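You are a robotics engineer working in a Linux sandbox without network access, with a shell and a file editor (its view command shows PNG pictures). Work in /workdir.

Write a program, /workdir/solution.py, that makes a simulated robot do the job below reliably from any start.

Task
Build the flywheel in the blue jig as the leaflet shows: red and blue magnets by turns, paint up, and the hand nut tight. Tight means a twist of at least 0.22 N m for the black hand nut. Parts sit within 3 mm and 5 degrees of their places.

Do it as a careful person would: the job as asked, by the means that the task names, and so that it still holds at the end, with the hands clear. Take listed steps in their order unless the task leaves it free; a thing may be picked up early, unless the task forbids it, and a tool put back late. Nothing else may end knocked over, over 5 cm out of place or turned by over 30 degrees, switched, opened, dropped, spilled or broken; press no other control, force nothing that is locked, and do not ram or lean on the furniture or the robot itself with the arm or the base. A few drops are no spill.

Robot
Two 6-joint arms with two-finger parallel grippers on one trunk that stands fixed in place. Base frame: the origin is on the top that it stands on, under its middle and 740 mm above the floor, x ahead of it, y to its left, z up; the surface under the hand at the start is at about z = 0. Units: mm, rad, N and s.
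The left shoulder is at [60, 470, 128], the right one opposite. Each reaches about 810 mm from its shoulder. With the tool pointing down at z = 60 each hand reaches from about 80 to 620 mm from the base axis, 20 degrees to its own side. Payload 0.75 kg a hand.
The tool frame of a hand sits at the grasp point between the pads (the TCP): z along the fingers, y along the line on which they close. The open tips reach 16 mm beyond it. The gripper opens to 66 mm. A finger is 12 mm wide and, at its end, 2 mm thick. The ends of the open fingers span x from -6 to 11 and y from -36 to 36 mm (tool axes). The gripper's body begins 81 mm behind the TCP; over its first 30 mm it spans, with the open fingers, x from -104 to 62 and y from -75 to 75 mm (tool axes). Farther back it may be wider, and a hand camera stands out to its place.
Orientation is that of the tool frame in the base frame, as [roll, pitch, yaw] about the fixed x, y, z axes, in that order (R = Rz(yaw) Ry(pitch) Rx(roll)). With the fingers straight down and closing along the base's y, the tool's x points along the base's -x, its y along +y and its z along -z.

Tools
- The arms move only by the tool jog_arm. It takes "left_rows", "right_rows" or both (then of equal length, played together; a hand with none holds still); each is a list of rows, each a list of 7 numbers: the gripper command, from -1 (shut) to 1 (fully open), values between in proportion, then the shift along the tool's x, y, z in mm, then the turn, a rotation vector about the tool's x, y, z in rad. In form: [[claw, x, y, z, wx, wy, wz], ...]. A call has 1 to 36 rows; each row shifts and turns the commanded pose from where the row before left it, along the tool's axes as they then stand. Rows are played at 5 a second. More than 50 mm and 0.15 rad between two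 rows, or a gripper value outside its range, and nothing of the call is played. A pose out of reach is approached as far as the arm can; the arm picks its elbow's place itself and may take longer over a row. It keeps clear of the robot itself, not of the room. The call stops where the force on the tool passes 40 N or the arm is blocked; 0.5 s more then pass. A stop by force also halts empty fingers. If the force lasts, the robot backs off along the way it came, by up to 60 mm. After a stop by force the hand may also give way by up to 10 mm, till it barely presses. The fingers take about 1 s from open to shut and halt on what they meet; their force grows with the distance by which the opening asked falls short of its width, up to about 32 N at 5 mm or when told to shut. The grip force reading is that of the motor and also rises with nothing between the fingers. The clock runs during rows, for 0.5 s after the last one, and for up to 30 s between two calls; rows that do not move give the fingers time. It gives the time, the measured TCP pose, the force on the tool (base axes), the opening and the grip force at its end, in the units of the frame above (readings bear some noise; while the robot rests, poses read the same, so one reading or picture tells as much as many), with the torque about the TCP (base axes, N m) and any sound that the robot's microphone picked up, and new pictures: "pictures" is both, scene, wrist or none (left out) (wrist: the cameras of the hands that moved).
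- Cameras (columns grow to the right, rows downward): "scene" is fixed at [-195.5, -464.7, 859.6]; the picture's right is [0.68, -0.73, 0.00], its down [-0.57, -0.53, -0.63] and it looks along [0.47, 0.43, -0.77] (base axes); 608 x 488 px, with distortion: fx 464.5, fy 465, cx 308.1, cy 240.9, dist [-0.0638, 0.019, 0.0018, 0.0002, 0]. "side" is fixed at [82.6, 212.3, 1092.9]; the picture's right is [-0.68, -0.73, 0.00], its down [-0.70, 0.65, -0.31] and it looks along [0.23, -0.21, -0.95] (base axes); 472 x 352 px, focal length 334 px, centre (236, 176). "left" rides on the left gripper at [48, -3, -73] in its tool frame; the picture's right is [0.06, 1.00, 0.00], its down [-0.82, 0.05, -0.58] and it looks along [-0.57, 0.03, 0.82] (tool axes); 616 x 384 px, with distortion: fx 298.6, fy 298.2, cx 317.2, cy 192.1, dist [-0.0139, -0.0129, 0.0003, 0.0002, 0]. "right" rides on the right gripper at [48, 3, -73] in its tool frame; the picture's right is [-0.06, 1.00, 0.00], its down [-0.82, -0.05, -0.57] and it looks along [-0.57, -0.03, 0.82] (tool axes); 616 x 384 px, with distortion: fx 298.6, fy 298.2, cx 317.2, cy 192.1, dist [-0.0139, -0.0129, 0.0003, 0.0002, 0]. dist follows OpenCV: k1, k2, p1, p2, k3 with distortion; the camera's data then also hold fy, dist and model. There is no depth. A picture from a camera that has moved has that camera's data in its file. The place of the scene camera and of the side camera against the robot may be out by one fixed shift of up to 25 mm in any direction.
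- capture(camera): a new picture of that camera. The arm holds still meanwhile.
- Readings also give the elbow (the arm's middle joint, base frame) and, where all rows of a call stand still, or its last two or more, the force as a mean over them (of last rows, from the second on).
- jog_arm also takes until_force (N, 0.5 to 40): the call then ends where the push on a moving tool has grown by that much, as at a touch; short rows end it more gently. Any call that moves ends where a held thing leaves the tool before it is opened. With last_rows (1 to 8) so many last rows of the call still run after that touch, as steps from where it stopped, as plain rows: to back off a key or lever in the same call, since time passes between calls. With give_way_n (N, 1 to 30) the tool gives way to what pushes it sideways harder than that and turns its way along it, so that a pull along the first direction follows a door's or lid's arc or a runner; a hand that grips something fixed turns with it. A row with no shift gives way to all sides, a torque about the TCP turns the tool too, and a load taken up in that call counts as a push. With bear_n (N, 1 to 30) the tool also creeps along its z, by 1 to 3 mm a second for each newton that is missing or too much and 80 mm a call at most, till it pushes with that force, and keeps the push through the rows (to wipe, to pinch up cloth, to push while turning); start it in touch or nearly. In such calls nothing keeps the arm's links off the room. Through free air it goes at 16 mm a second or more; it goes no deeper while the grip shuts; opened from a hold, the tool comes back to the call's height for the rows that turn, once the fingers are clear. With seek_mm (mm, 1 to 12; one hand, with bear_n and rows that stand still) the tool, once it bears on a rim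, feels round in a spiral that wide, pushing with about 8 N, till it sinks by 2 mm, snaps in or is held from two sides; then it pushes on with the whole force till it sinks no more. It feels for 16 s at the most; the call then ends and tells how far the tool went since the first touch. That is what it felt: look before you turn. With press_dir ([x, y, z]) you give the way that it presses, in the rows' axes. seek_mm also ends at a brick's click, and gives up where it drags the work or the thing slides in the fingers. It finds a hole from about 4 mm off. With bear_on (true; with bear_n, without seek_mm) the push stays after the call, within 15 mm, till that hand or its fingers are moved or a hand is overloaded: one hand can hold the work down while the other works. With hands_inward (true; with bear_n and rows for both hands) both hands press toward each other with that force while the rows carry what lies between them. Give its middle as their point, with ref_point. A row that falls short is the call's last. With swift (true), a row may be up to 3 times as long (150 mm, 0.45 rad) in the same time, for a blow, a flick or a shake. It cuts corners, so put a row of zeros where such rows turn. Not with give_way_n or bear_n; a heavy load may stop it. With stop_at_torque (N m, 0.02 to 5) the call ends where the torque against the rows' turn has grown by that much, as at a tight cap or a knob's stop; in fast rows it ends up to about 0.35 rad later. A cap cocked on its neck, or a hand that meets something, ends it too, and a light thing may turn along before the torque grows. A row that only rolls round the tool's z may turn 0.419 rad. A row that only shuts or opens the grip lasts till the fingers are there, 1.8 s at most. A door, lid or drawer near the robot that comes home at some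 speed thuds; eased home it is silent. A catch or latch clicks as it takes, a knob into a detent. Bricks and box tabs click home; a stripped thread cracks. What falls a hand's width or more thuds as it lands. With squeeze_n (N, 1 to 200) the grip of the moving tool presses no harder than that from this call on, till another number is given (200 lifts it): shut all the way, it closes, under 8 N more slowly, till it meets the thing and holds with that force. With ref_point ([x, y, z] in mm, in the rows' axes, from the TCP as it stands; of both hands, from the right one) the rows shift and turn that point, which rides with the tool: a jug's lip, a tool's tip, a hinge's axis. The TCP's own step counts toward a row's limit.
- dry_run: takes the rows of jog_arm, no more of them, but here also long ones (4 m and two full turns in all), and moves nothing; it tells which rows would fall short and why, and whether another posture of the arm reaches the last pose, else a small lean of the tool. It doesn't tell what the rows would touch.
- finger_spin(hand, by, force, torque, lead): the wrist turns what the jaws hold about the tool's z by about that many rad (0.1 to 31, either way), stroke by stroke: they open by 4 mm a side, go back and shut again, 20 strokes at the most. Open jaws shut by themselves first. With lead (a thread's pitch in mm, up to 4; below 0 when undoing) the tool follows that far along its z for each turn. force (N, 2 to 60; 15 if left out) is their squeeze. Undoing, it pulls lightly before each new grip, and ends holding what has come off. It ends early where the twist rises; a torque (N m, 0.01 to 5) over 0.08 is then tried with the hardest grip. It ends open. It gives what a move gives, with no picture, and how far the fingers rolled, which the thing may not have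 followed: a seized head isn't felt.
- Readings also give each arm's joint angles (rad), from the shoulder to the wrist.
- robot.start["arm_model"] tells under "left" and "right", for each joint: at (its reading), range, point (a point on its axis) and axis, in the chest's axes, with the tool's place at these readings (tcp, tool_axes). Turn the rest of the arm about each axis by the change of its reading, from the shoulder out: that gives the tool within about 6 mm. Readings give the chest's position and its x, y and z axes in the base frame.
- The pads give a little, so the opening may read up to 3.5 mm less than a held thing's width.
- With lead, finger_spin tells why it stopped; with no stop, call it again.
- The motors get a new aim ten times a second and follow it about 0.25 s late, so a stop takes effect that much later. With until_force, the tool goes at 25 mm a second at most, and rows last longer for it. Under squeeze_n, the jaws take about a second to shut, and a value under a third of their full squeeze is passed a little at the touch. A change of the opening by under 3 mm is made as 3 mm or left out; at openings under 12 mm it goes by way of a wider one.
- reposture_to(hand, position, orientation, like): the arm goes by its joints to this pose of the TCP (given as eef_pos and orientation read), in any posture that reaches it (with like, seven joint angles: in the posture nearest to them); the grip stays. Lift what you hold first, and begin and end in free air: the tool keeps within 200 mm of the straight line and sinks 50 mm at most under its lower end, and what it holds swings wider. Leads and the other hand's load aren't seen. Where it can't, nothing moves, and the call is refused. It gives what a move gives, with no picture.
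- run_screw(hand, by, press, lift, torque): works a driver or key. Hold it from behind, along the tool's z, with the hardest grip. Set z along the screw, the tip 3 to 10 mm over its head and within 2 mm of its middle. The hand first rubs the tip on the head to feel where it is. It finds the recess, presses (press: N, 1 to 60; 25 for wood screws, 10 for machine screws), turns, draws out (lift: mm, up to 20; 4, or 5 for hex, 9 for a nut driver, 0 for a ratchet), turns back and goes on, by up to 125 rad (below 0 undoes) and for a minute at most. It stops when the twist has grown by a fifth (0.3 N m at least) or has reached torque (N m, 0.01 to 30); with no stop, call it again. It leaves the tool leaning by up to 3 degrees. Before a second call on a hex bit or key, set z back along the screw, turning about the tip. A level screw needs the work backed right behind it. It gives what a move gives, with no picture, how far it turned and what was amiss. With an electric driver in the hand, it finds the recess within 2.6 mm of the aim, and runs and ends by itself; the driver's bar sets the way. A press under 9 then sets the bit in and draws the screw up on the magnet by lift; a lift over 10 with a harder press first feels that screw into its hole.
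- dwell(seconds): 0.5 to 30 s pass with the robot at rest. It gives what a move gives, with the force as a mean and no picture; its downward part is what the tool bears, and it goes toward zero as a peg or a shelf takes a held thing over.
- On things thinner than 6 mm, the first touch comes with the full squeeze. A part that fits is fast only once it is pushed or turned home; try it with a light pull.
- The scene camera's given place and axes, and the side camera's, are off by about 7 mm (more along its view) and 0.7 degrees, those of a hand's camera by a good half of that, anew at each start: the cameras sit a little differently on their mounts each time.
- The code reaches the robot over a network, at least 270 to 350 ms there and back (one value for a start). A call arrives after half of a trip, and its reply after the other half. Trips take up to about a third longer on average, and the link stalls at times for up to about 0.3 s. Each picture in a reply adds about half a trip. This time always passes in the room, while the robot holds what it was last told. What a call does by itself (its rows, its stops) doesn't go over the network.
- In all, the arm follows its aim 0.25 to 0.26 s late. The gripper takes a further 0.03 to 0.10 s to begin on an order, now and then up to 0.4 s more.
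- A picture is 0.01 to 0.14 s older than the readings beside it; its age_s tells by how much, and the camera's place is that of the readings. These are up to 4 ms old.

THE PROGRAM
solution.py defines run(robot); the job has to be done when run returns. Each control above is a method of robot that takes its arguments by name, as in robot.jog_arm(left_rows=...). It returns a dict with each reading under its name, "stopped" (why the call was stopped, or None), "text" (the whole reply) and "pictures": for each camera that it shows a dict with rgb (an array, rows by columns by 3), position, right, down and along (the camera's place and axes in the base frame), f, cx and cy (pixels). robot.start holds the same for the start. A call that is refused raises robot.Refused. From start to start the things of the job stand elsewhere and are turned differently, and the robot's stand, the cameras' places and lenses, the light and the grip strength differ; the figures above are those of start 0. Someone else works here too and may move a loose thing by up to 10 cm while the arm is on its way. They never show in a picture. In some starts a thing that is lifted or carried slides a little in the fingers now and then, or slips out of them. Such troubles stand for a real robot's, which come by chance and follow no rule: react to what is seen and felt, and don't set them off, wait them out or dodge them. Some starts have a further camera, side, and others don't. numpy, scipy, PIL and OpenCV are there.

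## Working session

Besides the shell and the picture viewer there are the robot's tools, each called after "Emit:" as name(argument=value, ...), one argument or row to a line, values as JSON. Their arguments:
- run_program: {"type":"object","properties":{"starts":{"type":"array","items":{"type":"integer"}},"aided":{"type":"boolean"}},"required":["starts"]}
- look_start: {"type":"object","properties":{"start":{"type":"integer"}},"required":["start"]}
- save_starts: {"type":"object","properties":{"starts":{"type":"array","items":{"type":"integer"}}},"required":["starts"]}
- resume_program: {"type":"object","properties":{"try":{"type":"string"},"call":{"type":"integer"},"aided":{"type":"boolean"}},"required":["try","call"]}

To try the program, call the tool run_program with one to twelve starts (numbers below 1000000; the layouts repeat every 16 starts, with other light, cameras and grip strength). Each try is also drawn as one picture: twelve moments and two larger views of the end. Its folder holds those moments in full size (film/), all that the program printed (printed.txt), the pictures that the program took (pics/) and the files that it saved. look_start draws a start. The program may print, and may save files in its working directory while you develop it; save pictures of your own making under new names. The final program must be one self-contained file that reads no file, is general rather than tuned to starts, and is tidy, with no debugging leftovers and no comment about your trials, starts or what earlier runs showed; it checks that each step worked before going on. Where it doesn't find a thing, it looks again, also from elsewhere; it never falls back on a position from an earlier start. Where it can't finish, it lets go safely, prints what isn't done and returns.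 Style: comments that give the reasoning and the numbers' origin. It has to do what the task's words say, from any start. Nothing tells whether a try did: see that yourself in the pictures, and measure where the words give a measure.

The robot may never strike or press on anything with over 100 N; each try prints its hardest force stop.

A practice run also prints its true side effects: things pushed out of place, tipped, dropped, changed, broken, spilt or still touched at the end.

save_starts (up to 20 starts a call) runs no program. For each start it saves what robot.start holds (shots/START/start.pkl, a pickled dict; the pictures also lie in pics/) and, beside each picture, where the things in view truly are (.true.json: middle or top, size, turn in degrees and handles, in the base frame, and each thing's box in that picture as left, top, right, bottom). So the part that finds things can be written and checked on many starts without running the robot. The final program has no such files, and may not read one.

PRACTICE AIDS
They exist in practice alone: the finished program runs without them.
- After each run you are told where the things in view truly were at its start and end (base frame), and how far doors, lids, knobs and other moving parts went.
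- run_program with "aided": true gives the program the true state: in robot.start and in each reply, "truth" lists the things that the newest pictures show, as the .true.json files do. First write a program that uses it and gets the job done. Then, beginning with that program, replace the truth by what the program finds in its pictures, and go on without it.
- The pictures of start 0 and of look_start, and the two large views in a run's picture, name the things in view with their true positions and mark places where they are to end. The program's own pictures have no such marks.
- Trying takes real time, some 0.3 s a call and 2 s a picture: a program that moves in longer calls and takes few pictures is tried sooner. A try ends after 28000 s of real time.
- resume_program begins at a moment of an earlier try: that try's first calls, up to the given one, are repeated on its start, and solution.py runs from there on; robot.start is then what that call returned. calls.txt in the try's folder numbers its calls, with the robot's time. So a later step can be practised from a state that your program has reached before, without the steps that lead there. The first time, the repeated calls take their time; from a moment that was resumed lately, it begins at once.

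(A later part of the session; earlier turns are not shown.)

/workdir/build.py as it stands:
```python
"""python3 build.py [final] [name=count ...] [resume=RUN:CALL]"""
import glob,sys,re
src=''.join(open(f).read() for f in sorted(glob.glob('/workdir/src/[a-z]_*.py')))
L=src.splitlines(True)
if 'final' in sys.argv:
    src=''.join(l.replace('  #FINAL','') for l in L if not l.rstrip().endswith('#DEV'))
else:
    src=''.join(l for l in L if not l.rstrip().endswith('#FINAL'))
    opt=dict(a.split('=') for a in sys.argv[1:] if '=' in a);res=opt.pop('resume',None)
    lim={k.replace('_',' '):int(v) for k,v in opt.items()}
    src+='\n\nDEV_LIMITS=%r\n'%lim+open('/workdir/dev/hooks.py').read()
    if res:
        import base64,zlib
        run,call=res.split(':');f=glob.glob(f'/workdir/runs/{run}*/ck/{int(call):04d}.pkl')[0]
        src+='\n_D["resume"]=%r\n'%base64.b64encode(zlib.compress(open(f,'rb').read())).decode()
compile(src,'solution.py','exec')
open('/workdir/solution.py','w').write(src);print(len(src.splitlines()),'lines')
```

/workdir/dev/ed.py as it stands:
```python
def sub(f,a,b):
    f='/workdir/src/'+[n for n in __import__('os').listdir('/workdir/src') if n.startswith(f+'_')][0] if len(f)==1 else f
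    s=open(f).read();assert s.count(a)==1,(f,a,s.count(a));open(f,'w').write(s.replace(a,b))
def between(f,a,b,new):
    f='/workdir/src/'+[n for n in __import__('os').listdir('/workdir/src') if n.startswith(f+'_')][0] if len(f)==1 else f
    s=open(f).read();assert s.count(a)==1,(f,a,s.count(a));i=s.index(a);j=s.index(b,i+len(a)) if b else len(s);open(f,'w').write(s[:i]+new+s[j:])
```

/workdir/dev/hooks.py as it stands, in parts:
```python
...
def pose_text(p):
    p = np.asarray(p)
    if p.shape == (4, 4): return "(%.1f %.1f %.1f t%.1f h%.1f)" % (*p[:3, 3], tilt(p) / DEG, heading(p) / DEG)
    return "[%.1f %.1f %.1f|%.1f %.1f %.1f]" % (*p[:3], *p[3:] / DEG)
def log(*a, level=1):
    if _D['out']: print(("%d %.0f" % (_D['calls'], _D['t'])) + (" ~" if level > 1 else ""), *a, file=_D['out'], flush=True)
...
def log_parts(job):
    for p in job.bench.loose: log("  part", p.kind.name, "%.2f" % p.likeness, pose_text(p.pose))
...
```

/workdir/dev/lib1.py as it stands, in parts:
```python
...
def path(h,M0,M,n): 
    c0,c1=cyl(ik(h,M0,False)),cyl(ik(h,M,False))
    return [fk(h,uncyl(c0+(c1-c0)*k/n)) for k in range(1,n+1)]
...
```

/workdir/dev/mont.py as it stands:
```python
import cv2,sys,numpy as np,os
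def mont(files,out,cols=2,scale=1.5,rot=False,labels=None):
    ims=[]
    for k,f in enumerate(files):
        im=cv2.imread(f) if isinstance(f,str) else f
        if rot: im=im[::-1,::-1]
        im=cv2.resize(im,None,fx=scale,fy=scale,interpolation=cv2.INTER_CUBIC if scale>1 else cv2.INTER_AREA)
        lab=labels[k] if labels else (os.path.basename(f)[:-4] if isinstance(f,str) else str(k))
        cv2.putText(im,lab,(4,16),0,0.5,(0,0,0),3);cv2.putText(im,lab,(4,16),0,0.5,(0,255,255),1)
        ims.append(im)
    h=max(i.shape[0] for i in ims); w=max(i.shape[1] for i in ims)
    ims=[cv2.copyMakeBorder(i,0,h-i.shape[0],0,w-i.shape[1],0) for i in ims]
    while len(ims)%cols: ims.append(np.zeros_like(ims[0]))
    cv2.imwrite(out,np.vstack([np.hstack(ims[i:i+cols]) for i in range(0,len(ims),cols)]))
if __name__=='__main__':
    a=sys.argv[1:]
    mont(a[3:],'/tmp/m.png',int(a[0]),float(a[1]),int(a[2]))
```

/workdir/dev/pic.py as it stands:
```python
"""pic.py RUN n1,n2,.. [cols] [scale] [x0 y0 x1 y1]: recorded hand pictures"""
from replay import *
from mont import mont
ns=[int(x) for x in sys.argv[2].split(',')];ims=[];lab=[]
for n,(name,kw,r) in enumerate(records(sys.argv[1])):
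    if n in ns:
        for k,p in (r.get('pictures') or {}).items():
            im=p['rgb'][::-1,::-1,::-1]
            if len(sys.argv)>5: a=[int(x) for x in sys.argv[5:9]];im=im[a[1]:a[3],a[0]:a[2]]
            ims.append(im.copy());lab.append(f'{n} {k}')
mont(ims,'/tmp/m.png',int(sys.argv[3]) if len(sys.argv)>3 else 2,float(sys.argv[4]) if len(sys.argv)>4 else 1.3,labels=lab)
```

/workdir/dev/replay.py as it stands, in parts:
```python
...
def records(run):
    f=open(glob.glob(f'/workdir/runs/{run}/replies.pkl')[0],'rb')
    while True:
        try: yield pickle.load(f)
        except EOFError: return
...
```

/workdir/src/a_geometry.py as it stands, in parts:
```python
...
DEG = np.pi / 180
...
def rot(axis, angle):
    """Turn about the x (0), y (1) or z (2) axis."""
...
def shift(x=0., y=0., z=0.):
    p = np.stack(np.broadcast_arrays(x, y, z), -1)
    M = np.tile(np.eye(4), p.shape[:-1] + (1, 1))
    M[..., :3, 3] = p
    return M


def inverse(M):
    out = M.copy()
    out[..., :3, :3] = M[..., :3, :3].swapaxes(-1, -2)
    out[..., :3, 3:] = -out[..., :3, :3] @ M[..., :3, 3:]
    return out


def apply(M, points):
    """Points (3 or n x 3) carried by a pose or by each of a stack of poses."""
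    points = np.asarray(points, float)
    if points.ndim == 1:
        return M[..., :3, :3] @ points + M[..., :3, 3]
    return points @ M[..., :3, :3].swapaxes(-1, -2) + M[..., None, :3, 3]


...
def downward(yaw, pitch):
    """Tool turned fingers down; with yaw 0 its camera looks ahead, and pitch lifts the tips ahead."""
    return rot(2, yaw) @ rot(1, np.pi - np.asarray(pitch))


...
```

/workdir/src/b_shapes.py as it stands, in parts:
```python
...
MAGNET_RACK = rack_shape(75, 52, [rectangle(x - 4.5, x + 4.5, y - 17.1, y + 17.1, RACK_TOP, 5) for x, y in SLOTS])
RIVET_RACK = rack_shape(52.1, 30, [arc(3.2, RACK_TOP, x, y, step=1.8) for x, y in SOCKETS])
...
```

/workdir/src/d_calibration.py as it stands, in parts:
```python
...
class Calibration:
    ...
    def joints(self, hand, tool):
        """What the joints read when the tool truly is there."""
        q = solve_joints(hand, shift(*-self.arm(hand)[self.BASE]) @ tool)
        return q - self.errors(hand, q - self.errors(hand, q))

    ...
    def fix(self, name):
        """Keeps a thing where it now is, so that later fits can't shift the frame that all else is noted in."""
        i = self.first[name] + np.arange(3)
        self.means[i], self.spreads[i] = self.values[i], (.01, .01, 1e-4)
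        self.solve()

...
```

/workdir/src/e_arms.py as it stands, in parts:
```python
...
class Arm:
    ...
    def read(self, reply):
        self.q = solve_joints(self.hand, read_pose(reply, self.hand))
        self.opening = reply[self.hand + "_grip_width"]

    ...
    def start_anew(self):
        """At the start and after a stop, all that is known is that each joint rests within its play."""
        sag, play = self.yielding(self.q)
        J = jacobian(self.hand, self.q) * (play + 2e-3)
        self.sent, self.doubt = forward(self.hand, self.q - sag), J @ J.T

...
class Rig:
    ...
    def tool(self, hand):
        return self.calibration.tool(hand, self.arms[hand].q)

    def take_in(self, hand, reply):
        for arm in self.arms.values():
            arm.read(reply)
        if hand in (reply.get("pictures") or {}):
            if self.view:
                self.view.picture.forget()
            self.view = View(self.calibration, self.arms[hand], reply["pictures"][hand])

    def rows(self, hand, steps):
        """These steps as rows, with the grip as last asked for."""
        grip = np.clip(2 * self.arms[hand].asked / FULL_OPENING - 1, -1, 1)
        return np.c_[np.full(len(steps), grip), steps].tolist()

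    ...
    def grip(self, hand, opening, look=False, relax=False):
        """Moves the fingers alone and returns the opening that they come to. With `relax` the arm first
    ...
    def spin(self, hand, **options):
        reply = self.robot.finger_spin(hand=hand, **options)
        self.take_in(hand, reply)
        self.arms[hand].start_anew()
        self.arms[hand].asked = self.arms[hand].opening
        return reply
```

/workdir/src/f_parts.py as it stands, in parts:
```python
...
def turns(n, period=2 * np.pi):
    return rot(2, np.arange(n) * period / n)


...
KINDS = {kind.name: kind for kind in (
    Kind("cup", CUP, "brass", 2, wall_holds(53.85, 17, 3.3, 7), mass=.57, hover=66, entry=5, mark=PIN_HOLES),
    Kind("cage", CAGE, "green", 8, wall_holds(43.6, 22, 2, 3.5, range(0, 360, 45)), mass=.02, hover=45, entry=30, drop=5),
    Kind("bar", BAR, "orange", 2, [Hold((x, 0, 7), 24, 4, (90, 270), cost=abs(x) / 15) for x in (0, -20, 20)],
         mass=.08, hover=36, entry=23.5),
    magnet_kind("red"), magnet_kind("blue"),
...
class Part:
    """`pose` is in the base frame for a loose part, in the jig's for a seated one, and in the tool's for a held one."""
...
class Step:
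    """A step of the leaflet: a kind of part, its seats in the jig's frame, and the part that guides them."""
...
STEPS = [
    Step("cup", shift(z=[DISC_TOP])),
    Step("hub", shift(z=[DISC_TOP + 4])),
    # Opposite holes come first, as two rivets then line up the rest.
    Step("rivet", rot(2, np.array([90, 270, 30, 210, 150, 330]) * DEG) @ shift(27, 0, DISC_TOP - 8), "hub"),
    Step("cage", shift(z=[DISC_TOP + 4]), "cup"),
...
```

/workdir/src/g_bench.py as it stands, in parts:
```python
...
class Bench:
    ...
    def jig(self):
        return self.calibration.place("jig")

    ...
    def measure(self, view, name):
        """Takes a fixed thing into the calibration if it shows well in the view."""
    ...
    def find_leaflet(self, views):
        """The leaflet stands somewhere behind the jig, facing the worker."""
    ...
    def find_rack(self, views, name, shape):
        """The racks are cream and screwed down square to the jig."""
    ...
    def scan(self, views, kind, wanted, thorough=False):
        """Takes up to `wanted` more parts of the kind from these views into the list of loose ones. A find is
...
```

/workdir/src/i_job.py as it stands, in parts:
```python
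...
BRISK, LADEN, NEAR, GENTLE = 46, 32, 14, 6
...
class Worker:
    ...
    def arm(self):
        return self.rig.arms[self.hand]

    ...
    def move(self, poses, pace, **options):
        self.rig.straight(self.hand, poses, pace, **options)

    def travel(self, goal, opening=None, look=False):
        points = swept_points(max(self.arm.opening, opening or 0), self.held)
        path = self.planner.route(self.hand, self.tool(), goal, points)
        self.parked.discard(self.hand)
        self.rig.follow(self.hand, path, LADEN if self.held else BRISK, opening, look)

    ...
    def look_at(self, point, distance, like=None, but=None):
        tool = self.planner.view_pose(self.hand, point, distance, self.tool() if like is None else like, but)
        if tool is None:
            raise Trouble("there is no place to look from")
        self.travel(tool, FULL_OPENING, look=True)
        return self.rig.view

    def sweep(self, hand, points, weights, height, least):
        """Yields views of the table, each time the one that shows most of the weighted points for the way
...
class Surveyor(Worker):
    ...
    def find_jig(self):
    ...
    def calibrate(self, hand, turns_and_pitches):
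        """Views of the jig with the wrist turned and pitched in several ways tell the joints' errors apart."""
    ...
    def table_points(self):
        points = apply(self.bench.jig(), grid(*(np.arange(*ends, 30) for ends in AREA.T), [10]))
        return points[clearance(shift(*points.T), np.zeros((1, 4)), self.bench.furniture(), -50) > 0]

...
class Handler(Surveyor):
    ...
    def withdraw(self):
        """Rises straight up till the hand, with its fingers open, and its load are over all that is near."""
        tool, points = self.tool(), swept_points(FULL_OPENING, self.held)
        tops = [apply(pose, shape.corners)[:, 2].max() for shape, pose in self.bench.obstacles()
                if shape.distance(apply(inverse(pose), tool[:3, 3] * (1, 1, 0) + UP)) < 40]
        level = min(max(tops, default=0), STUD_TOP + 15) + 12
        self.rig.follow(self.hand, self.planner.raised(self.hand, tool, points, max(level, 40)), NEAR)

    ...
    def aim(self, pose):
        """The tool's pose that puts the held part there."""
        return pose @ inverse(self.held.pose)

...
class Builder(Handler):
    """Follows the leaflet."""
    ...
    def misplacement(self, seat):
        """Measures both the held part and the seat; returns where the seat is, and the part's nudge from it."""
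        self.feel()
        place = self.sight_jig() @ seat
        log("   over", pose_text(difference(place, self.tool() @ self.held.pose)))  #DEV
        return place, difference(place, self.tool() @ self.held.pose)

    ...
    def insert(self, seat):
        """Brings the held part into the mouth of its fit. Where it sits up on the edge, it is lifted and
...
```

```bash
cd /workdir; awk '($1>=38 && $1<=42)' runs/014_start10/out.txt | grep -v "searched\|   fit\|marks\| jig 0" | cut -c1-150;  awk '($1>=117 && $1<=122)' runs/014_start11/out.txt | grep -v "searched\|   fit\|marks\|  move\| jig 0" | cut -c1-130; awk '($1>=226 && $1<=232)' runs/014_start12/out.txt | grep -v "searched\|marks\| jig 0" | cut -c1-150; cd dev; python3 pic.py 014_start10 39,40,41 3 .8
```

```text
38 190    grip 3.5 of 3.3 off [0.4 -0.1 -0.7|0.3 0.3 0.0] moved [0.4 0.2 0.9|-0.2 0.1 0.1]
39 192 ~     move 6 miss [0.7 1.5 0.4|0.1 0.1 -0.1] dq [-0.9  4.4 -8.8  2.   3.3  0.8] way [ 0. -1. -1. -1.  1.  1.] w 3.8
39 192    feel 0.83 0.86 [0.7 0.0 1.2|-2.0 0.4 0.6] *
39 192    deliver ('cost 0.3', '(0.0 0.0 30.0 t0.0 h180.0)')
40 199 ~     move 27 miss [0.1 0.8 -0.0|0.1 0.2 -0.1] dq [-0.8  2.3 -2.7  3.9  0.7 -0.7] way [-1.  1. -1.  1.  1. -1.] w 3.8
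40 199    feel 0.80 0.86 [1.4 0.4 5.2|-0.8 -0.2 0.7] *
40 199    over [0.0 0.3 60.2|-0.2 1.0 -0.9]
41 202 ~     move 8 miss [-1.1 -0.0 -1.2|-0.1 0.2 -0.1] dq [ 1.   1.9  1.8  2.6 -0.1  1.7] way [ 1.  1.  1.  1. -1. -1.] w 3.8
41 202    feel 0.84 0.84 [-0.1 -0.0 0.2|-0.0 0.1 -0.0] 
41 202    over [-1.5 0.5 7.5|-0.2 0.1 0.0]
42 204 ~     move 3 miss [-0.2 -0.2 -1.4|-0.1 0.1 -0.0] dq [ 0.1  3.   0.8  0.1 -0.5  0.2] way [-1. -1.  0.  1. -1. -1.] w 3.8
42 204    feel 0.85 0.84 [-0.0 0.0 0.0|-0.0 0.0 -0.0] 
42 204    over [-0.1 -0.3 7.5|-0.1 0.2 -0.1]
117 397 ~       truth red magnet [308.0, -253.0, 43.0] yaw 0.0 tilt 1
117 397    feel 0.68 1.00 [-0.1 -0.2 0.0|-0.3 0.1 -0.2] *
117 397    deliver ('cost 1.2', '(48.2 -0.0 35.5 t0.0 h0.1)')
118 403 ~       truth magnet cage [320.0, -89.0, 47.0] yaw 127.0 tilt 0
118 403 ~       truth red magnet [366.0, -92.0, 91.0] yaw -1.0 tilt 10
118 403    feel 0.43 1.00 [0.1 -0.0 -0.3|1.0 2.8 -0.5] 
118 403    over [0.0 -0.3 43.4|-3.1 -0.8 1.4]
119 405 ~       truth red magnet [367.0, -93.0, 78.0] yaw -2.0 tilt 7
119 405    feel 0.39 1.00 [0.4 -0.1 0.1|0.9 -1.8 0.4] 
119 405    over [0.7 -0.2 30.9|1.7 -0.9 -0.6]
120 408 ~       truth red magnet [366.0, -92.0, 80.0] yaw -2.0 tilt 9
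120 408    feel 0.60 1.00 [1.7 -0.0 -0.1|-1.3 8.9 0.8] *
120 408    over [-1.0 -4.0 32.7|-9.2 1.6 -0.7]
121 410 ~       truth red magnet [367.0, -89.0, 81.0] yaw -1.0 tilt 1
121 410    feel 0.60 1.00 [-0.0 0.0 0.0|-0.0 -0.0 0.1] 
121 410    over [0.8 1.8 33.0|0.5 -0.3 0.0]
122 413 ~       truth red magnet [367.0, -90.0, 73.0] yaw -1.0 tilt 0
122 413    feel 0.52 1.00 [0.0 -0.0 -0.0|0.0 -0.1 0.2] 
122 413    entered [0.5 0.7 25.1|0.3 -0.0 -0.0] of 23.5
226 646 ~     move 22 miss [0.6 -0.6 0.6|-0.2 0.2 0.1] dq [ 1.2  4.4 -5.5 -4.2  4.9  0.5] way [ 1. -1.  1.  1.  1.  1.] w 65.9
227 650 ~     move 16 miss [-0.9 -0.6 -1.2|0.0 -0.0 -0.0] dq [-2.1 -1.3  6.1  0.5 -5.2 -2.2] way [-1.  1. -1. -1. -1.  1.] w 65.9
227 650    fit bar 0.84 0.80 1.00 (463.8 -530.2 -1.0 t0.1 h123.1) [1.0 -0.3 -1.0|0.1 0.1 1.2]
227 650    plan cost 0.1 lean 0 opening 34 goal 1
228 653 ~     move 8 miss [1.6 -0.4 1.0|-0.1 -0.0 0.4] dq [ 0.5  2.5 -7.9 -2.   4.9 -4.8] way [-1.  1.  1. -1. -1. -1.] w 34.0
228 653    fit bar 0.80 0.88 0.76 (463.6 -529.9 -0.6 t0.4 h123.1) [-0.3 0.3 0.4|0.3 0.0 0.0]
229 655 ~     move 4 miss [0.8 0.5 0.2|0.1 -0.0 0.0] dq [ 1.   1.6 -3.3  1.1  1.7 -0.4] way [-1.  1.  1.  1. -1.  0.] w 34.0
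230 656    grip 23.2 of 24.0 off [-0.0 1.0 -0.2|-0.0 0.0 -0.0] moved [0.2 -0.1 0.5|-0.1 0.0 0.2]
231 659 TROUBLE the arm stopped: stopped in row 6 (right hand): the held thing left the tool; the commanded pose is now the measured one
```

View /tmp/m.png

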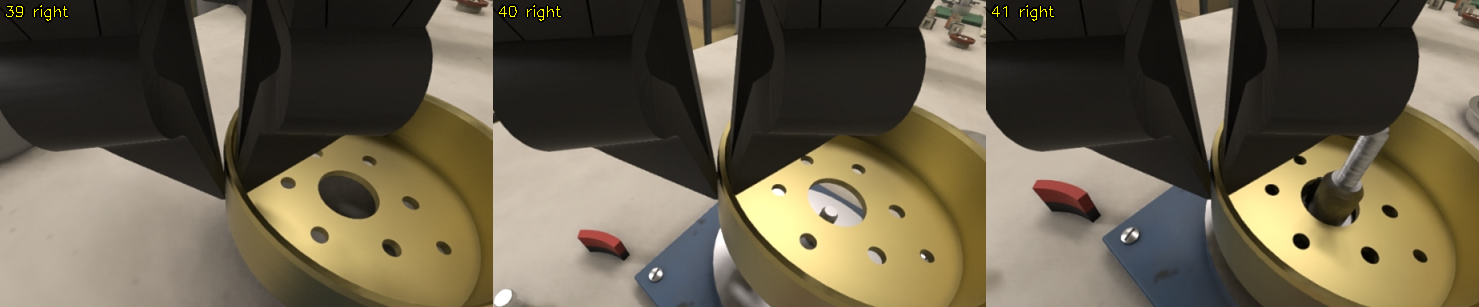

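```bash
cd /workdir; python3 - <<'E'
import sys; sys.path.insert(0,'dev')
from ed import *
sub('build.py',"res=opt.pop('resume',None)","res=opt.pop('resume',None);extra=opt.pop('extra',None)")
sub('build.py',"    if res:\n","    if extra: src+='\\n'+open('/workdir/dev/'+extra).read()\n    if res:\n")
E
cat > dev/x_nut.py <<'E'
def _nut_truth(r):
    return [(t['centre'], t.get('yaw'), t.get('tilt')) for t in r.get('truth') or [] if 'nut' in t['name']]
def _survey(self):
    bench = self.bench
    self.find_jig()
    views = self.calibrate("right", [(0, -5), (50, 25), (110, 0), (-40, 20), (-100, 0)])
    views.append(self.look_at(apply(bench.jig(), (185, 0, 20)), 300, downward(0, 25 * DEG)))
    bench.find_leaflet(views[-1:])
    points = self.table_points(); weights = np.ones(len(points))
    for view in self.sweep("right", points, weights, 170, 9):
        bench.measure(view, "jig"); views.append(view)
    for name, shape in (("magnet rack", MAGNET_RACK), ("rivet rack", RIVET_RACK)):
        bench.find_rack(views, name, shape)
    self.rig.calibration.fix("jig")
    for kind in KINDS.values():
        bench.scan(views, kind, sum(len(step.seats) for step in STEPS if step.name == kind.name))
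    log_parts(self)
Builder.survey = _survey
STEPS[:] = [Step("bar", shift(z=[57.]) @ rot(2, 90 * DEG)), Step("nut", shift(z=[69.]))]
KINDS["bar"].entry, KINDS["bar"].hover = 28, 40
KINDS["nut"].entry, KINDS["nut"].hover = 16, 29
_set_in = Builder.set_in
def set_in(self, seat, nominal):
    kind = self.held.kind
    if kind.name != "nut": return _set_in(self, seat, nominal)
    variant = int(abs(self.robot.start["left_eef_pos"][0]) * 10) % 2
    seats = seat @ turns(6)
    q = self.rig.calibration.joints(self.hand, self.aim(self.bench.jig() @ seats))
    seat = seats[np.argmin(abs(q[:, 5] + 2.3))]
    self.travel(self.aim(self.bench.jig() @ shift(z=kind.hover) @ seat), look=True)
    place, miss = self.misplacement(seat)
    for z in (8, 3):
        self.move(self.aim(shift(z=kind.entry + z) @ place), NEAR, look=True)
        place, miss = self.misplacement(seat)
    self.move([self.aim(shift(z=z) @ place) for z in (kind.entry + 1, kind.entry - 4)], GENTLE, touching=True, look=True)
    self.misplacement(seat)
    log("variant", variant, "q6 %.2f" % self.arm.q[5], "in hand", pose_text(self.held.pose))
    def show(r):
        log("  T", _nut_truth(r), "tool", pose_text(inverse(self.bench.jig()) @ self.tool()), "q6 %.2f" % self.arm.q[5], "w", self.arm.opening, "F", r[self.hand + "_contact_force"], r[self.hand + "_moment"], r["stopped"])
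    def jog(rows, **k):
        r = self.robot.jog_arm(**{self.hand + "_rows": rows}, pictures="wrist", **k); self.rig.take_in(self.hand, r); show(r); return r
    if variant:
        n = int((2.6 - self.arm.q[5]) / .4)
        for part in (n // 2, n - n // 2):
            jog([[-1, 0, 0, .1, 0, 0, .4]] * part + [[-1, 0, 0, 0, 0, 0, 0]])
        self.misplacement(seat)
    self.held = None
    self.bench.seated.append(Part(kind, seat, seat=nominal))
    for k, by in enumerate((6, 31, 31, 31, 31, 10)):
        r = self.rig.spin(self.hand, by=by, force=20, torque=.35, lead=1.25)
        log("SPIN", {a: b for a, b in r.items() if not a.startswith(("left_", "right_", "chest", "truth", "text", "pictures"))}, r["text"].splitlines()[0][:300], r["text"].splitlines()[-1][:300])
        open("text%d.txt" % k, "w").write(r["text"])
        show(r)
        jog(self.rig.rows(self.hand, np.zeros((1, 6))))
        if r["stopped"] and k: break
    self.arm.start_anew()
    self.rig.grip(self.hand, 50)
    self.withdraw()
Builder.set_in = set_in
E
python3 build.py extra=x_nut.py time=420 troubles=3
```

```text
2376 lines
```

Emit:
run_program(
  starts=[0,8,10,12,13],
  aided=true,
)

```text
start 0: the program ran to its end; ended at 248 s after 50 calls; force stops 0; side effects: none; picture: runs/015_start0/film.png
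truly, at the start (base frame, mm): flywheel cup middle [128.0, 111.0, 17.0], turned -151.0 degrees; flywheel hub middle [367.0, 200.0, 12.0], turned -51.0 degrees; steel rivet middle [104.0, -267.0, 11.0], turned 154.0 degrees; steel rivet middle [246.0, -328.0, 11.0], turned 41.0 degrees; steel rivet middle [503.0, -369.0, 11.0], turned -135.0 degrees; steel rivet middle [498.0, -237.0, 11.0], turned 97.0 degrees; steel rivet middle [386.0, -385.0, 11.0], turned -64.0 degrees; steel rivet middle [217.0, -385.0, 11.0], turned 83.0 degrees; magnet cage middle [338.0, 350.0, 13.0], turned -63.0 degrees; red magnet middle [122.0, -22.0, 12.0], turned 180.0 degrees; blue magnet middle [181.0, -236.0, 12.0], turned -100.0 degrees; red magnet middle [309.0, -152.0, 17.0], turned 0.0 degrees; blue magnet middle [302.0, -251.0, 12.0], turned -17.0 degrees; red magnet middle [224.0, -99.0, 12.0], turned 100.0 degrees; blue magnet middle [351.0, -208.0, 17.0], turned 0.0 degrees; red magnet middle [393.0, -152.0, 17.0], turned 0.0 degrees
truly, at the end (base frame, mm): flywheel cup middle [128.0, 111.0, 17.0], turned -151.0 degrees; flywheel hub middle [367.0, 200.0, 12.0], turned -51.0 degrees; steel rivet middle [104.0, -267.0, 11.0], turned 154.0 degrees; steel rivet middle [246.0, -328.0, 11.0], turned 41.0 degrees; steel rivet middle [503.0, -369.0, 11.0], turned -135.0 degrees; steel rivet middle [498.0, -237.0, 11.0], turned 97.0 degrees; steel rivet middle [386.0, -385.0, 11.0], turned -64.0 degrees; magnet cage middle [338.0, 350.0, 13.0], turned -63.0 degrees; red magnet middle [122.0, -22.0, 12.0], turned 180.0 degrees; blue magnet middle [181.0, -236.0, 12.0], turned -100.0 degrees; red magnet middle [309.0, -152.0, 17.0], turned 0.0 degrees; blue magnet middle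 [302.0, -251.0, 12.0], turned -17.0 degrees; red magnet middle [224.0, -99.0, 12.0], turned 100.0 degrees; blue magnet middle [351.0, -208.0, 17.0], turned 0.0 degrees; red magnet middle [393.0, -152.0, 17.0], turned 0.0 degrees; blue magnet middle [476.0, -204.0, 12.0], turned -76.0 degrees
The flywheel is built.
t 247.6 cpu 34

start 8: the program ran to its end; ended at 226 s after 51 calls; force stops 0; side effects: none; picture: runs/015_start8/film.png
truly, at the start (base frame, mm): flywheel cup middle [212.0, 193.0, 17.0], turned -153.0 degrees; flywheel hub middle [470.0, 55.0, 12.0], turned 139.0 degrees; steel rivet middle [527.0, -276.0, 11.0], turned -163.0 degrees; steel rivet middle [146.0, -282.0, 11.0], turned -100.0 degrees; steel rivet middle [146.0, -318.0, 11.0], turned -114.0 degrees; steel rivet middle [352.0, -451.0, 11.0], turned 164.0 degrees; steel rivet middle [241.0, -304.0, 11.0], turned 19.0 degrees; steel rivet middle [386.0, -394.0, 11.0], turned -45.0 degrees; magnet cage middle [266.0, 343.0, 13.0], turned -178.0 degrees; red magnet middle [199.0, -67.0, 12.0], turned -179.0 degrees; blue magnet middle [232.0, -236.0, 12.0], turned 31.0 degrees; red magnet middle [235.0, -103.0, 12.0], turned -126.0 degrees; blue magnet middle [309.0, -208.0, 17.0], turned 0.0 degrees; red magnet middle [362.0, -103.0, 12.0], turned 34.0 degrees; blue magnet middle [351.0, -208.0, 17.0], turned 0.0 degrees; red magnet middle [393.0, -152.0, 17.0], turned 0.0 degrees
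truly, at the end (base frame, mm): flywheel cup middle [212.0, 193.0, 17.0], turned -153.0 degrees; flywheel hub middle [470.0, 55.0, 12.0], turned 139.0 degrees; steel rivet middle [527.0, -276.0, 11.0], turned -163.0 degrees; steel rivet middle [146.0, -282.0, 11.0], turned -100.0 degrees; steel rivet middle [146.0, -318.0, 11.0], turned -114.0 degrees; steel rivet middle [352.0, -451.0, 11.0], turned 164.0 degrees; steel rivet middle [241.0, -304.0, 11.0], turned 19.0 degrees; steel rivet middle [386.0, -394.0, 11.0], turned -45.0 degrees; magnet cage middle [266.0, 343.0, 13.0], turned -178.0 degrees; red magnet middle [199.0, -67.0, 12.0], turned -179.0 degrees; blue magnet middle [232.0, -236.0, 12.0], turned 31.0 degrees; red magnet middle [235.0, -103.0, 12.0], turned -126.0 degrees; blue magnet middle [309.0, -208.0, 17.0], turned 0.0 degrees; red magnet middle [362.0, -103.0, 12.0], turned 34.0 degrees; blue magnet middle [351.0, -208.0, 17.0], turned 0.0 degrees; red magnet middle [393.0, -152.0, 17.0], turned 0.0 degrees
The flywheel is built.
t 226.3 cpu 35

start 10: the program ran to its end; ended at 395 s after 56 calls; force stops 0; side effects: none; picture: runs/015_start10/film.png
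truly, at the start (base frame, mm): flywheel cup middle [257.0, 54.0, 17.0], turned -99.0 degrees; flywheel hub middle [466.0, -34.0, 12.0], turned 66.0 degrees; steel rivet middle [462.0, -321.0, 11.0], turned 135.0 degrees; steel rivet middle [334.0, -526.0, 11.0], turned -98.0 degrees; steel rivet middle [290.0, -510.0, 11.0], turned 80.0 degrees; steel rivet middle [197.0, -232.0, 11.0], turned 171.0 degrees; steel rivet middle [194.0, -351.0, 11.0], turned 169.0 degrees; steel rivet middle [655.0, -292.0, 11.0], turned 128.0 degrees; magnet cage middle [213.0, 346.0, 13.0], turned -28.0 degrees; red magnet middle [204.0, -172.0, 12.0], turned 119.0 degrees; blue magnet middle [181.0, -285.0, 12.0], turned 153.0 degrees; red magnet middle [309.0, -252.0, 17.0], turned 0.0 degrees; blue magnet middle [291.0, -365.0, 12.0], turned -59.0 degrees; red magnet middle [344.0, -189.0, 12.0], turned 21.0 degrees; blue magnet middle [366.0, -354.0, 12.0], turned 31.0 degrees; red magnet middle [393.0, -252.0, 17.0], turned 0.0 degrees
truly, at the end (base frame, mm): flywheel cup middle [257.0, 54.0, 17.0], turned -99.0 degrees; flywheel hub middle [466.0, -34.0, 12.0], turned 66.0 degrees; steel rivet middle [462.0, -321.0, 11.0], turned 135.0 degrees; steel rivet middle [334.0, -526.0, 11.0], turned -98.0 degrees; steel rivet middle [290.0, -510.0, 11.0], turned 80.0 degrees; steel rivet middle [197.0, -232.0, 11.0], turned 171.0 degrees; steel rivet middle [194.0, -351.0, 11.0], turned 169.0 degrees; steel rivet middle [655.0, -292.0, 11.0], turned 128.0 degrees; magnet cage middle [213.0, 346.0, 13.0], turned -28.0 degrees; red magnet middle [204.0, -172.0, 12.0], turned 119.0 degrees; blue magnet middle [181.0, -285.0, 12.0], turned 153.0 degrees; red magnet middle [309.0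, -252.0, 17.0], turned 0.0 degrees; blue magnet middle [291.0, -365.0, 12.0], turned -59.0 degrees; red magnet middle [344.0, -189.0, 12.0], turned 21.0 degrees; blue magnet middle [366.0, -354.0, 12.0], turned 31.0 degrees; red magnet middle [393.0, -252.0, 17.0], turned 0.0 degrees
The flywheel is built.
t 394.9 cpu 38

start 12: the program ran to its end; ended at 443 s after 53 calls; force stops 0; side effects: none; picture: runs/015_start12/film.png
truly, at the start (base frame, mm): flywheel cup middle [266.0, 132.0, 17.0], turned 135.0 degrees; flywheel hub middle [175.0, -30.0, 12.0], turned -164.0 degrees; steel rivet middle [468.0, -263.0, 11.0], turned 29.0 degrees; steel rivet middle [344.0, -547.0, 11.0], turned 179.0 degrees; steel rivet middle [110.0, -238.0, 11.0], turned 126.0 degrees; steel rivet middle [205.0, -335.0, 11.0], turned 5.0 degrees; steel rivet middle [159.0, -361.0, 11.0], turned 124.0 degrees; magnet cage middle [355.0, 325.0, 13.0], turned 12.0 degrees; red magnet middle [171.0, -101.0, 12.0], turned -59.0 degrees; blue magnet middle [267.0, -308.0, 17.0], turned 0.0 degrees; red magnet middle [176.0, -171.0, 12.0], turned -48.0 degrees; blue magnet middle [309.0, -308.0, 17.0], turned 0.0 degrees; red magnet middle [351.0, -252.0, 17.0], turned 0.0 degrees; blue magnet middle [351.0, -308.0, 17.0], turned 0.0 degrees; red magnet middle [386.0, -210.0, 12.0], turned -51.0 degrees; blue magnet middle [393.0, -308.0, 17.0], turned 0.0 degrees
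truly, at the end (base frame, mm): flywheel cup middle [266.0, 132.0, 17.0], turned 135.0 degrees; flywheel hub middle [175.0, -30.0, 12.0], turned -164.0 degrees; steel rivet middle [468.0, -263.0, 11.0], turned 29.0 degrees; steel rivet middle [110.0, -238.0, 11.0], turned 126.0 degrees; steel rivet middle [205.0, -335.0, 11.0], turned 5.0 degrees; steel rivet middle [159.0, -361.0, 11.0], turned 124.0 degrees; magnet cage middle [355.0, 325.0, 13.0], turned 12.0 degrees; red magnet middle [171.0, -101.0, 12.0], turned -59.0 degrees; blue magnet middle [267.0, -308.0, 17.0], turned 0.0 degrees; red magnet middle [176.0, -171.0, 12.0], turned -48.0 degrees; blue magnet middle [309.0, -308.0, 17.0], turned 0.0 degrees; red magnet middle [351.0, -252.0, 17.0], turned 0.0 degrees; blue magnet middle [351.0, -308.0, 17.0], turned 0.0 degrees; red magnet middle [386.0, -210.0, 12.0], turned -51.0 degrees; blue magnet middle [393.0, -308.0, 17.0], turned 0.0 degrees; magnet liner middle [529.0, 270.0, 8.0], turned 10.0 degrees
Not done: dev: time
t 442.5 cpu 34

start 13: the program ran to its end; ended at 487 s after 56 calls; force stops 0; side effects: none; picture: runs/015_start13/film.png
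truly, at the start (base frame, mm): flywheel cup middle [406.0, 137.0, 17.0], turned -84.0 degrees; flywheel hub middle [197.0, 31.0, 12.0], turned -80.0 degrees; steel rivet middle [481.0, -172.0, 11.0], turned -82.0 degrees; steel rivet middle [416.0, -444.0, 11.0], turned 30.0 degrees; steel rivet middle [464.0, -466.0, 11.0], turned -13.0 degrees; steel rivet middle [448.0, -358.0, 11.0], turned 14.0 degrees; steel rivet middle [118.0, -281.0, 11.0], turned -43.0 degrees; steel rivet middle [184.0, -252.0, 11.0], turned 179.0 degrees; magnet cage middle [262.0, 229.0, 13.0], turned 69.0 degrees; red magnet middle [353.0, -136.0, 12.0], turned 71.0 degrees; blue magnet middle [220.0, -267.0, 5.0], turned -21.0 degrees; red magnet middle [309.0, -202.0, 17.0], turned 0.0 degrees; blue magnet middle [309.0, -258.0, 17.0], turned 0.0 degrees; red magnet middle [351.0, -202.0, 17.0], turned 0.0 degrees; blue magnet middle [351.0, -258.0, 17.0], turned 0.0 degrees; red magnet middle [429.0, -150.0, 12.0], turned 71.0 degrees
truly, at the end (base frame, mm): flywheel cup middle [406.0, 137.0, 17.0], turned -84.0 degrees; flywheel hub middle [197.0, 31.0, 12.0], turned -80.0 degrees; steel rivet middle [481.0, -172.0, 11.0], turned -82.0 degrees; steel rivet middle [416.0, -444.0, 11.0], turned 30.0 degrees; steel rivet middle [464.0, -466.0, 11.0], turned -13.0 degrees; steel rivet middle [448.0, -358.0, 11.0], turned 14.0 degrees; steel rivet middle [118.0, -281.0, 11.0], turned -43.0 degrees; steel rivet middle [184.0, -252.0, 11.0], turned 179.0 degrees; magnet cage middle [262.0, 229.0, 13.0], turned 69.0 degrees; red magnet middle [353.0, -136.0, 12.0], turned 71.0 degrees; blue magnet middle [220.0, -267.0, 5.0], turned -21.0 degrees; red magnet middle [309.0, -202.0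, 17.0], turned 0.0 degrees; blue magnet middle [309.0, -258.0, 17.0], turned 0.0 degrees; red magnet middle [351.0, -202.0, 17.0], turned 0.0 degrees; blue magnet middle [351.0, -258.0, 17.0], turned 0.0 degrees; red magnet middle [429.0, -150.0, 12.0], turned 71.0 degrees
Not done: dev: time
t 486.8 cpu 36
```

```bash
cd /workdir; for s in 0 8 10 12 13; do echo == $s; sed -n '/PART nut/,$p' runs/015_start$s/out.txt | grep -v " ~ \| jig 0\| feel \|   fit\|plan cost" | sed 's/right_//g' | cut -c1-330; done
```

```text
== 0
32 148 PART nut (486.7 -329.6 -0.0 t0.0 h15.0) ('right', 0.1)
36 159    grip 31.0 of 34.5 off [0.4 0.9 0.5|-0.1 0.1 -0.1] moved [0.2 -0.3 0.4|0.2 0.1 -0.1]
37 161    deliver ('cost 0.0', '(0.0 0.0 69.0 t0.0 h60.0)')
39 172    over [0.4 -0.0 29.9|-0.3 -0.1 -0.1]
40 173    over [-1.2 -0.0 23.4|-0.1 0.1 0.2]
41 175    over [-0.8 0.0 16.5|0.0 0.1 0.2]
42 177    over [0.6 0.1 13.1|0.1 -0.2 -0.0]
42 177 variant 0 q6 -2.12 in hand (-0.4 -0.2 22.6 t179.7 h134.5)
43 230 SPIN {'stopped': 'the force on the tool changed by as much as was asked; the commanded pose is now the measured one', 'time_s': 230.0, 'fingers rolled': 4.8, 'strokes': 4} time_s: 230.0 strokes: 4
43 230   T [] tool (0.0 -1.3 131.4 t179.2 h-140.5) q6 2.51 w 65.9 F [-4.5, -7.5, -5.8] [0.26, -0.22, -0.05] the force on the tool changed by as much as was asked; the commanded pose is now the measured one
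44 231   T [] tool (0.2 -1.4 129.1 t179.3 h-132.1) q6 2.51 w 65.9 F [10.2, 15.1, 4.6] [-0.24, 0.23, 0.07] None
45 236 SPIN {'stopped': 'the jaws are shut, and hold nothing', 'time_s': 235.6, 'fingers rolled': 0.0, 'strokes': 0} time_s: 235.6 stopped: the jaws are shut, and hold nothing
45 236   T [] tool (0.1 -1.5 129.5 t179.2 h-140.0) q6 2.51 w 0.0 F [7.6, 12.0, 2.3] [-0.21, 0.22, 0.04] the jaws are shut, and hold nothing
46 237   T [] tool (-0.1 -1.5 129.7 t179.3 h-123.8) q6 2.51 w 0.0 F [6.9, 10.3, 2.2] [-0.17, 0.2, 0.04] None
50 248 END cpu 34
== 8
32 143 PART nut (531.5 -376.4 -0.0 t0.0 h45.0) ('right', 0.1)
37 156    grip 31.2 of 34.5 off [-0.9 -0.1 -0.8|-0.2 -0.0 -0.2] moved [0.1 -0.3 0.7|0.0 -0.0 0.0]
38 158    deliver ('cost 0.1', '(0.0 0.0 69.0 t0.0 h120.0)')
40 170    over [0.8 -0.2 29.4|0.1 -0.1 -0.3]
41 172    over [-0.4 -0.5 20.4|-0.2 0.1 -0.0]
42 173    over [-0.2 0.6 20.6|0.0 -0.0 0.0]
43 175    over [1.0 0.4 12.5|0.2 -0.2 -0.0]
43 175 variant 0 q6 -2.08 in hand (0.6 0.0 24.0 t179.4 h95.3)
44 211 SPIN {'stopped': 'the force on the tool changed by as much as was asked; the commanded pose is now the measured one', 'time_s': 211.0, 'fingers rolled': 4.712, 'strokes': 2} time_s: 211.0 strokes: 2
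44 211   T [] tool (-1.5 -0.8 139.7 t178.9 h-17.6) q6 1.30 w 66.0 F [-2.4, -2.7, -3.3] [0.07, -0.11, 0.0] the force on the tool changed by as much as was asked; the commanded pose is now the measured one
45 212   T [] tool (-1.5 -0.8 139.9 t178.9 h-17.6) q6 1.30 w 66.0 F [-0.7, 0.2, -2.3] [0.02, -0.16, 0.05] None
46 215 SPIN {'stopped': 'the jaws are shut, and hold nothing', 'time_s': 215.3, 'fingers rolled': 0.0, 'strokes': 0} time_s: 215.3 stopped: the jaws are shut, and hold nothing
46 215   T [] tool (-2.5 -0.7 141.0 t179.1 h-21.2) q6 1.30 w 0.0 F [-0.1, 1.3, 0.0] [-0.14, -0.01, -0.06] the jaws are shut, and hold nothing
47 216   T [] tool (-2.5 -0.6 141.1 t179.1 h-5.8) q6 1.30 w 0.0 F [-0.1, 1.3, -1.0] [-0.13, 0.01, -0.05] None
51 226 END cpu 35
== 10
34 162 PART nut (547.5 -395.0 -0.0 t0.0 h0.0) ('right', 0.1)
38 173    grip 31.0 of 34.5 off [-0.3 0.0 -0.8|-0.2 -0.1 -0.0] moved [0.4 0.3 0.9|0.0 0.1 0.0]
39 175    deliver ('cost 0.0', '(0.0 0.0 69.0 t0.0 h60.0)')
41 186    over [0.1 0.2 28.5|-0.0 0.2 -0.1]
42 188    over [-0.1 -0.3 23.4|0.1 0.1 0.1]
43 189    over [0.7 0.6 19.2|0.1 -0.1 0.1]
44 191    over [0.3 0.0 12.3|0.1 0.0 0.0]
44 191 variant 0 q6 -2.22 in hand (-0.1 0.0 23.7 t179.9 h-24.6)
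45 211 SPIN {'stopped': None, 'time_s': 210.8, 'fingers rolled': 6.004, 'strokes': 3} time_s: 210.8 strokes: 3
45 211   T [] tool (-0.8 0.2 103.1 t179.8 h-153.5) q6 2.50 w 48.3 F [-4.1, -5.7, -2.6] [0.26, -0.08, -0.03] None
46 212   T [] tool (-0.6 0.3 103.2 t180.0 h134.7) q6 2.50 w 48.3 F [-3.2, -5.1, -2.1] [0.21, -0.02, 0.0] None
47 280 SPIN {'stopped': None, 'time_s': 279.6, 'fingers rolled': 3.351, 'strokes': 4} time_s: 279.6 strokes: 4
47 280   T [] tool (0.5 -0.6 80.9 t178.6 h154.2) q6 3.05 w 65.9 F [-0.4, -1.4, 1.6] [0.08, 0.05, 0.03] None
48 281   T [] tool (0.5 -0.7 80.8 t178.6 h154.2) q6 3.05 w 65.9 F [-0.4, 0.1, 1.4] [0.07, 0.05, 0.04] None
49 348 SPIN {'stopped': None, 'time_s': 348.1, 'fingers rolled': 3.386, 'strokes': 3} time_s: 348.1 strokes: 3
49 348   T [] tool (0.1 -1.7 67.2 t176.7 h138.0) q6 3.05 w 65.6 F [-3.0, -3.7, -0.4] [0.2, -0.09, 0.01] None
50 349   T [] tool (0.1 -1.7 67.2 t176.7 h138.0) q6 3.05 w 65.6 F [-2.8, -3.6, -0.4] [0.2, -0.08, 0.04] None
51 381 SPIN {'stopped': 'the arm has no room for the strokes', 'time_s': 380.9, 'fingers rolled': 0.052, 'strokes': 3} time_s: 380.9 stopped: the arm has no room for the strokes
51 381   T [] tool (-1.1 -0.2 66.1 t176.4 h117.6) q6 3.05 w 24.0 F [2.7, 6.5, 4.1] [-0.27, -0.1, 0.06] the arm has no room for the strokes
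52 382   T [] tool (-1.2 0.0 65.9 t176.2 h114.2) q6 3.05 w 25.0 F [3.4, 5.4, 2.7] [-0.13, 0.13, 0.04] None
56 395 END cpu 38
== 12
35 161 PART nut (477.7 -326.9 -0.0 t0.0 h0.0) ('right', 0.1)
39 174    grip 31.0 of 34.5 off [-0.7 -0.3 -0.8|0.2 -0.0 0.2] moved [-0.1 -0.2 0.3|0.0 -0.1 -0.0]
40 176    deliver ('cost 0.0', '(0.0 0.0 69.0 t0.0 h60.0)')
42 186    over [-0.5 -1.1 26.0|0.4 -0.9 -0.2]
43 187    over [-0.5 -1.0 23.9|-0.2 -0.1 -0.1]
44 189    over [0.6 0.6 19.3|0.0 -0.2 -0.1]
45 191    over [0.9 0.3 12.4|0.3 -0.1 0.0]
45 191 variant 0 q6 -2.13 in hand (1.9 0.1 26.2 t178.4 h9.8)
46 233 SPIN {'stopped': 'the arm has no room for the strokes', 'time_s': 232.6, 'fingers rolled': 5.725, 'strokes': 6} time_s: 232.6 stopped: the arm has no room for the strokes
46 233   T [] tool (0.4 -2.2 106.0 t178.5 h72.5) q6 2.55 w 31.2 F [4.2, 6.0, 3.5] [-0.05, 0.12, 0.09] the arm has no room for the strokes
47 234   T [] tool (0.4 -2.3 105.9 t178.5 h71.2) q6 2.56 w 31.9 F [0.5, 1.0, 0.0] [-0.01, -0.05, 0.02] None
48 294 SPIN {'stopped': None, 'time_s': 294.5, 'fingers rolled': 6.283, 'strokes': 6} time_s: 294.5 strokes: 6
48 294   T [] tool (0.4 -0.0 104.9 t178.6 h90.3) q6 2.53 w 65.9 F [-1.1, -0.8, -0.7] [-0.02, -0.07, -0.02] None
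49 296   T [] tool (0.4 -0.0 104.9 t178.6 h90.3) q6 2.53 w 65.9 F [-0.8, -0.8, -0.1] [0.0, -0.07, -0.01] None
50 364 SPIN {'stopped': None, 'time_s': 364.1, 'fingers rolled': 4.904, 'strokes': 4} time_s: 364.1 strokes: 4
50 364   T [] tool (1.1 -0.1 106.6 t178.1 h110.3) q6 3.06 w 65.5 F [2.8, 2.3, 4.4] [-0.24, 0.07, 0.05] None
51 365   T [] tool (1.0 -0.2 106.3 t178.1 h110.3) q6 3.06 w 65.5 F [1.6, 2.7, 2.6] [-0.25, 0.06, 0.02] None
53 442 END cpu 34
== 13
34 157 PART nut (519.0 -366.6 -0.0 t0.0 h30.0) ('right', 0.1)
38 168    grip 31.0 of 34.5 off [0.4 0.2 -0.3|0.0 0.0 0.1] moved [0.1 -0.1 0.6|-0.1 0.0 -0.1]
39 170    deliver ('cost 0.0', '(0.0 0.0 69.0 t0.0 h60.0)')
41 180    over [0.7 -1.3 30.1|-0.1 -0.1 -0.1]
42 181    over [0.8 -0.3 24.9|0.1 -0.2 0.0]
43 183    over [-1.0 0.8 18.0|0.2 0.2 -0.0]
44 185    over [-0.2 1.3 16.8|0.4 0.1 0.1]
44 185 variant 1 q6 -2.16 in hand (-0.5 0.1 23.5 t179.8 h-147.6)
45 187   T [] tool (-0.4 -1.1 103.5 t179.8 h-61.1) q6 -0.16 w 31.0 F [-4.5, -5.3, 4.3] [-0.17, -0.25, 0.07] None
46 190   T [] tool (-0.5 0.9 103.1 t179.4 h-174.8) q6 2.24 w 31.0 F [-3.3, -4.2, 1.1] [-0.2, 0.06, 0.05] None
46 190    over [-0.3 0.5 11.1|-0.1 -0.0 108.4]
47 221 SPIN {'stopped': 'the arm has no room for the strokes', 'time_s': 220.7, 'fingers rolled': 1.292, 'strokes': 3} time_s: 220.7 stopped: the arm has no room for the strokes
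47 221   T [] tool (-0.4 -0.6 104.0 t179.8 h135.4) q6 2.58 w 32.6 F [-0.2, -2.6, 0.5] [0.15, -0.07, 0.04] the arm has no room for the strokes
48 222   T [] tool (-0.4 -1.1 104.0 t179.8 h58.7) q6 2.58 w 33.3 F [2.9, 5.6, 3.2] [-0.2, 0.2, 0.03] None
49 285 SPIN {'stopped': None, 'time_s': 284.9, 'fingers rolled': 6.842, 'strokes': 7} time_s: 284.9 strokes: 7
49 285   T [] tool (0.4 -0.5 103.7 t179.9 h-7.9) q6 2.55 w 49.9 F [1.2, 1.6, 1.0] [-0.17, 0.22, 0.01] None
50 286   T [] tool (0.4 -0.5 103.7 t179.9 h-7.9) q6 2.55 w 49.9 F [2.0, 1.7, 0.8] [-0.15, 0.16, -0.03] None
51 352 SPIN {'stopped': None, 'time_s': 351.9, 'fingers rolled': 6.126, 'strokes': 7} time_s: 351.9 strokes: 7
51 352   T [] tool (0.3 -0.4 94.2 t179.3 h167.9) q6 2.57 w 55.4 F [1.7, 3.5, 0.4] [-0.11, -0.12, 0.04] None
52 353   T [] tool (0.2 -0.5 94.1 t179.2 h157.4) q6 2.57 w 55.4 F [2.0, 4.5, -0.3] [-0.12, -0.06, 0.01] None
53 414 SPIN {'stopped': None, 'time_s': 414.1, 'fingers rolled': 2.758, 'strokes': 3} time_s: 414.1 strokes: 3
53 414   T [] tool (-0.3 0.3 90.5 t178.7 h144.3) q6 2.64 w 65.9 F [0.3, -0.2, 3.9] [-0.25, 0.01, 0.05] None
54 415   T [] tool (-0.3 0.3 90.4 t178.7 h144.3) q6 2.64 w 65.9 F [-0.2, 0.5, 1.8] [-0.23, 0.05, 0.07] None
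56 487 END cpu 36
```

```bash
cd /workdir; cat runs/015_start10/text1.txt | grep -v "^left\|^chest" | cut -c1-250; cd dev; python3 - <<'E'
from replay import records
from mont import mont
ims=[];lab=[]
for s,ns in ((0,(42,44)),(8,(43,45)),(10,(44,46,48,50)),(12,(45,47,49,51)),(13,(46,48,52,54))):
    R=list(records(f'015_start{s}'))
    for n in ns:
        im=R[n][2]['pictures']['right']['rgb'][::-1,::-1,::-1][60:330,130:470]
        ims.append(im.copy());lab.append(f'{s}:{n}')
mont(ims,'/tmp/m.png',4,1.1,labels=lab)
E
```

```text
time_s: 279.6
right_eef_pos: [322.3, -94.8, 81.8]
right_orientation: [-3.124, 0.04, 1.04]
right_contact_force: [-0.4, -1.4, 1.6]
right_mean force: [-0.41, 0.2, 1.92]
right_moment: [0.08, 0.05, 0.03]
right_grip_width: 65.9
right_gripper_force: 0.1
right_joint angles: [0.955, 0.436, 0.0, 1.45, 0.016, 1.295, 3.051]
right_elbow: [165.0, -322.0, 375.1]
fingers rolled: 3.351
strokes: 4
```

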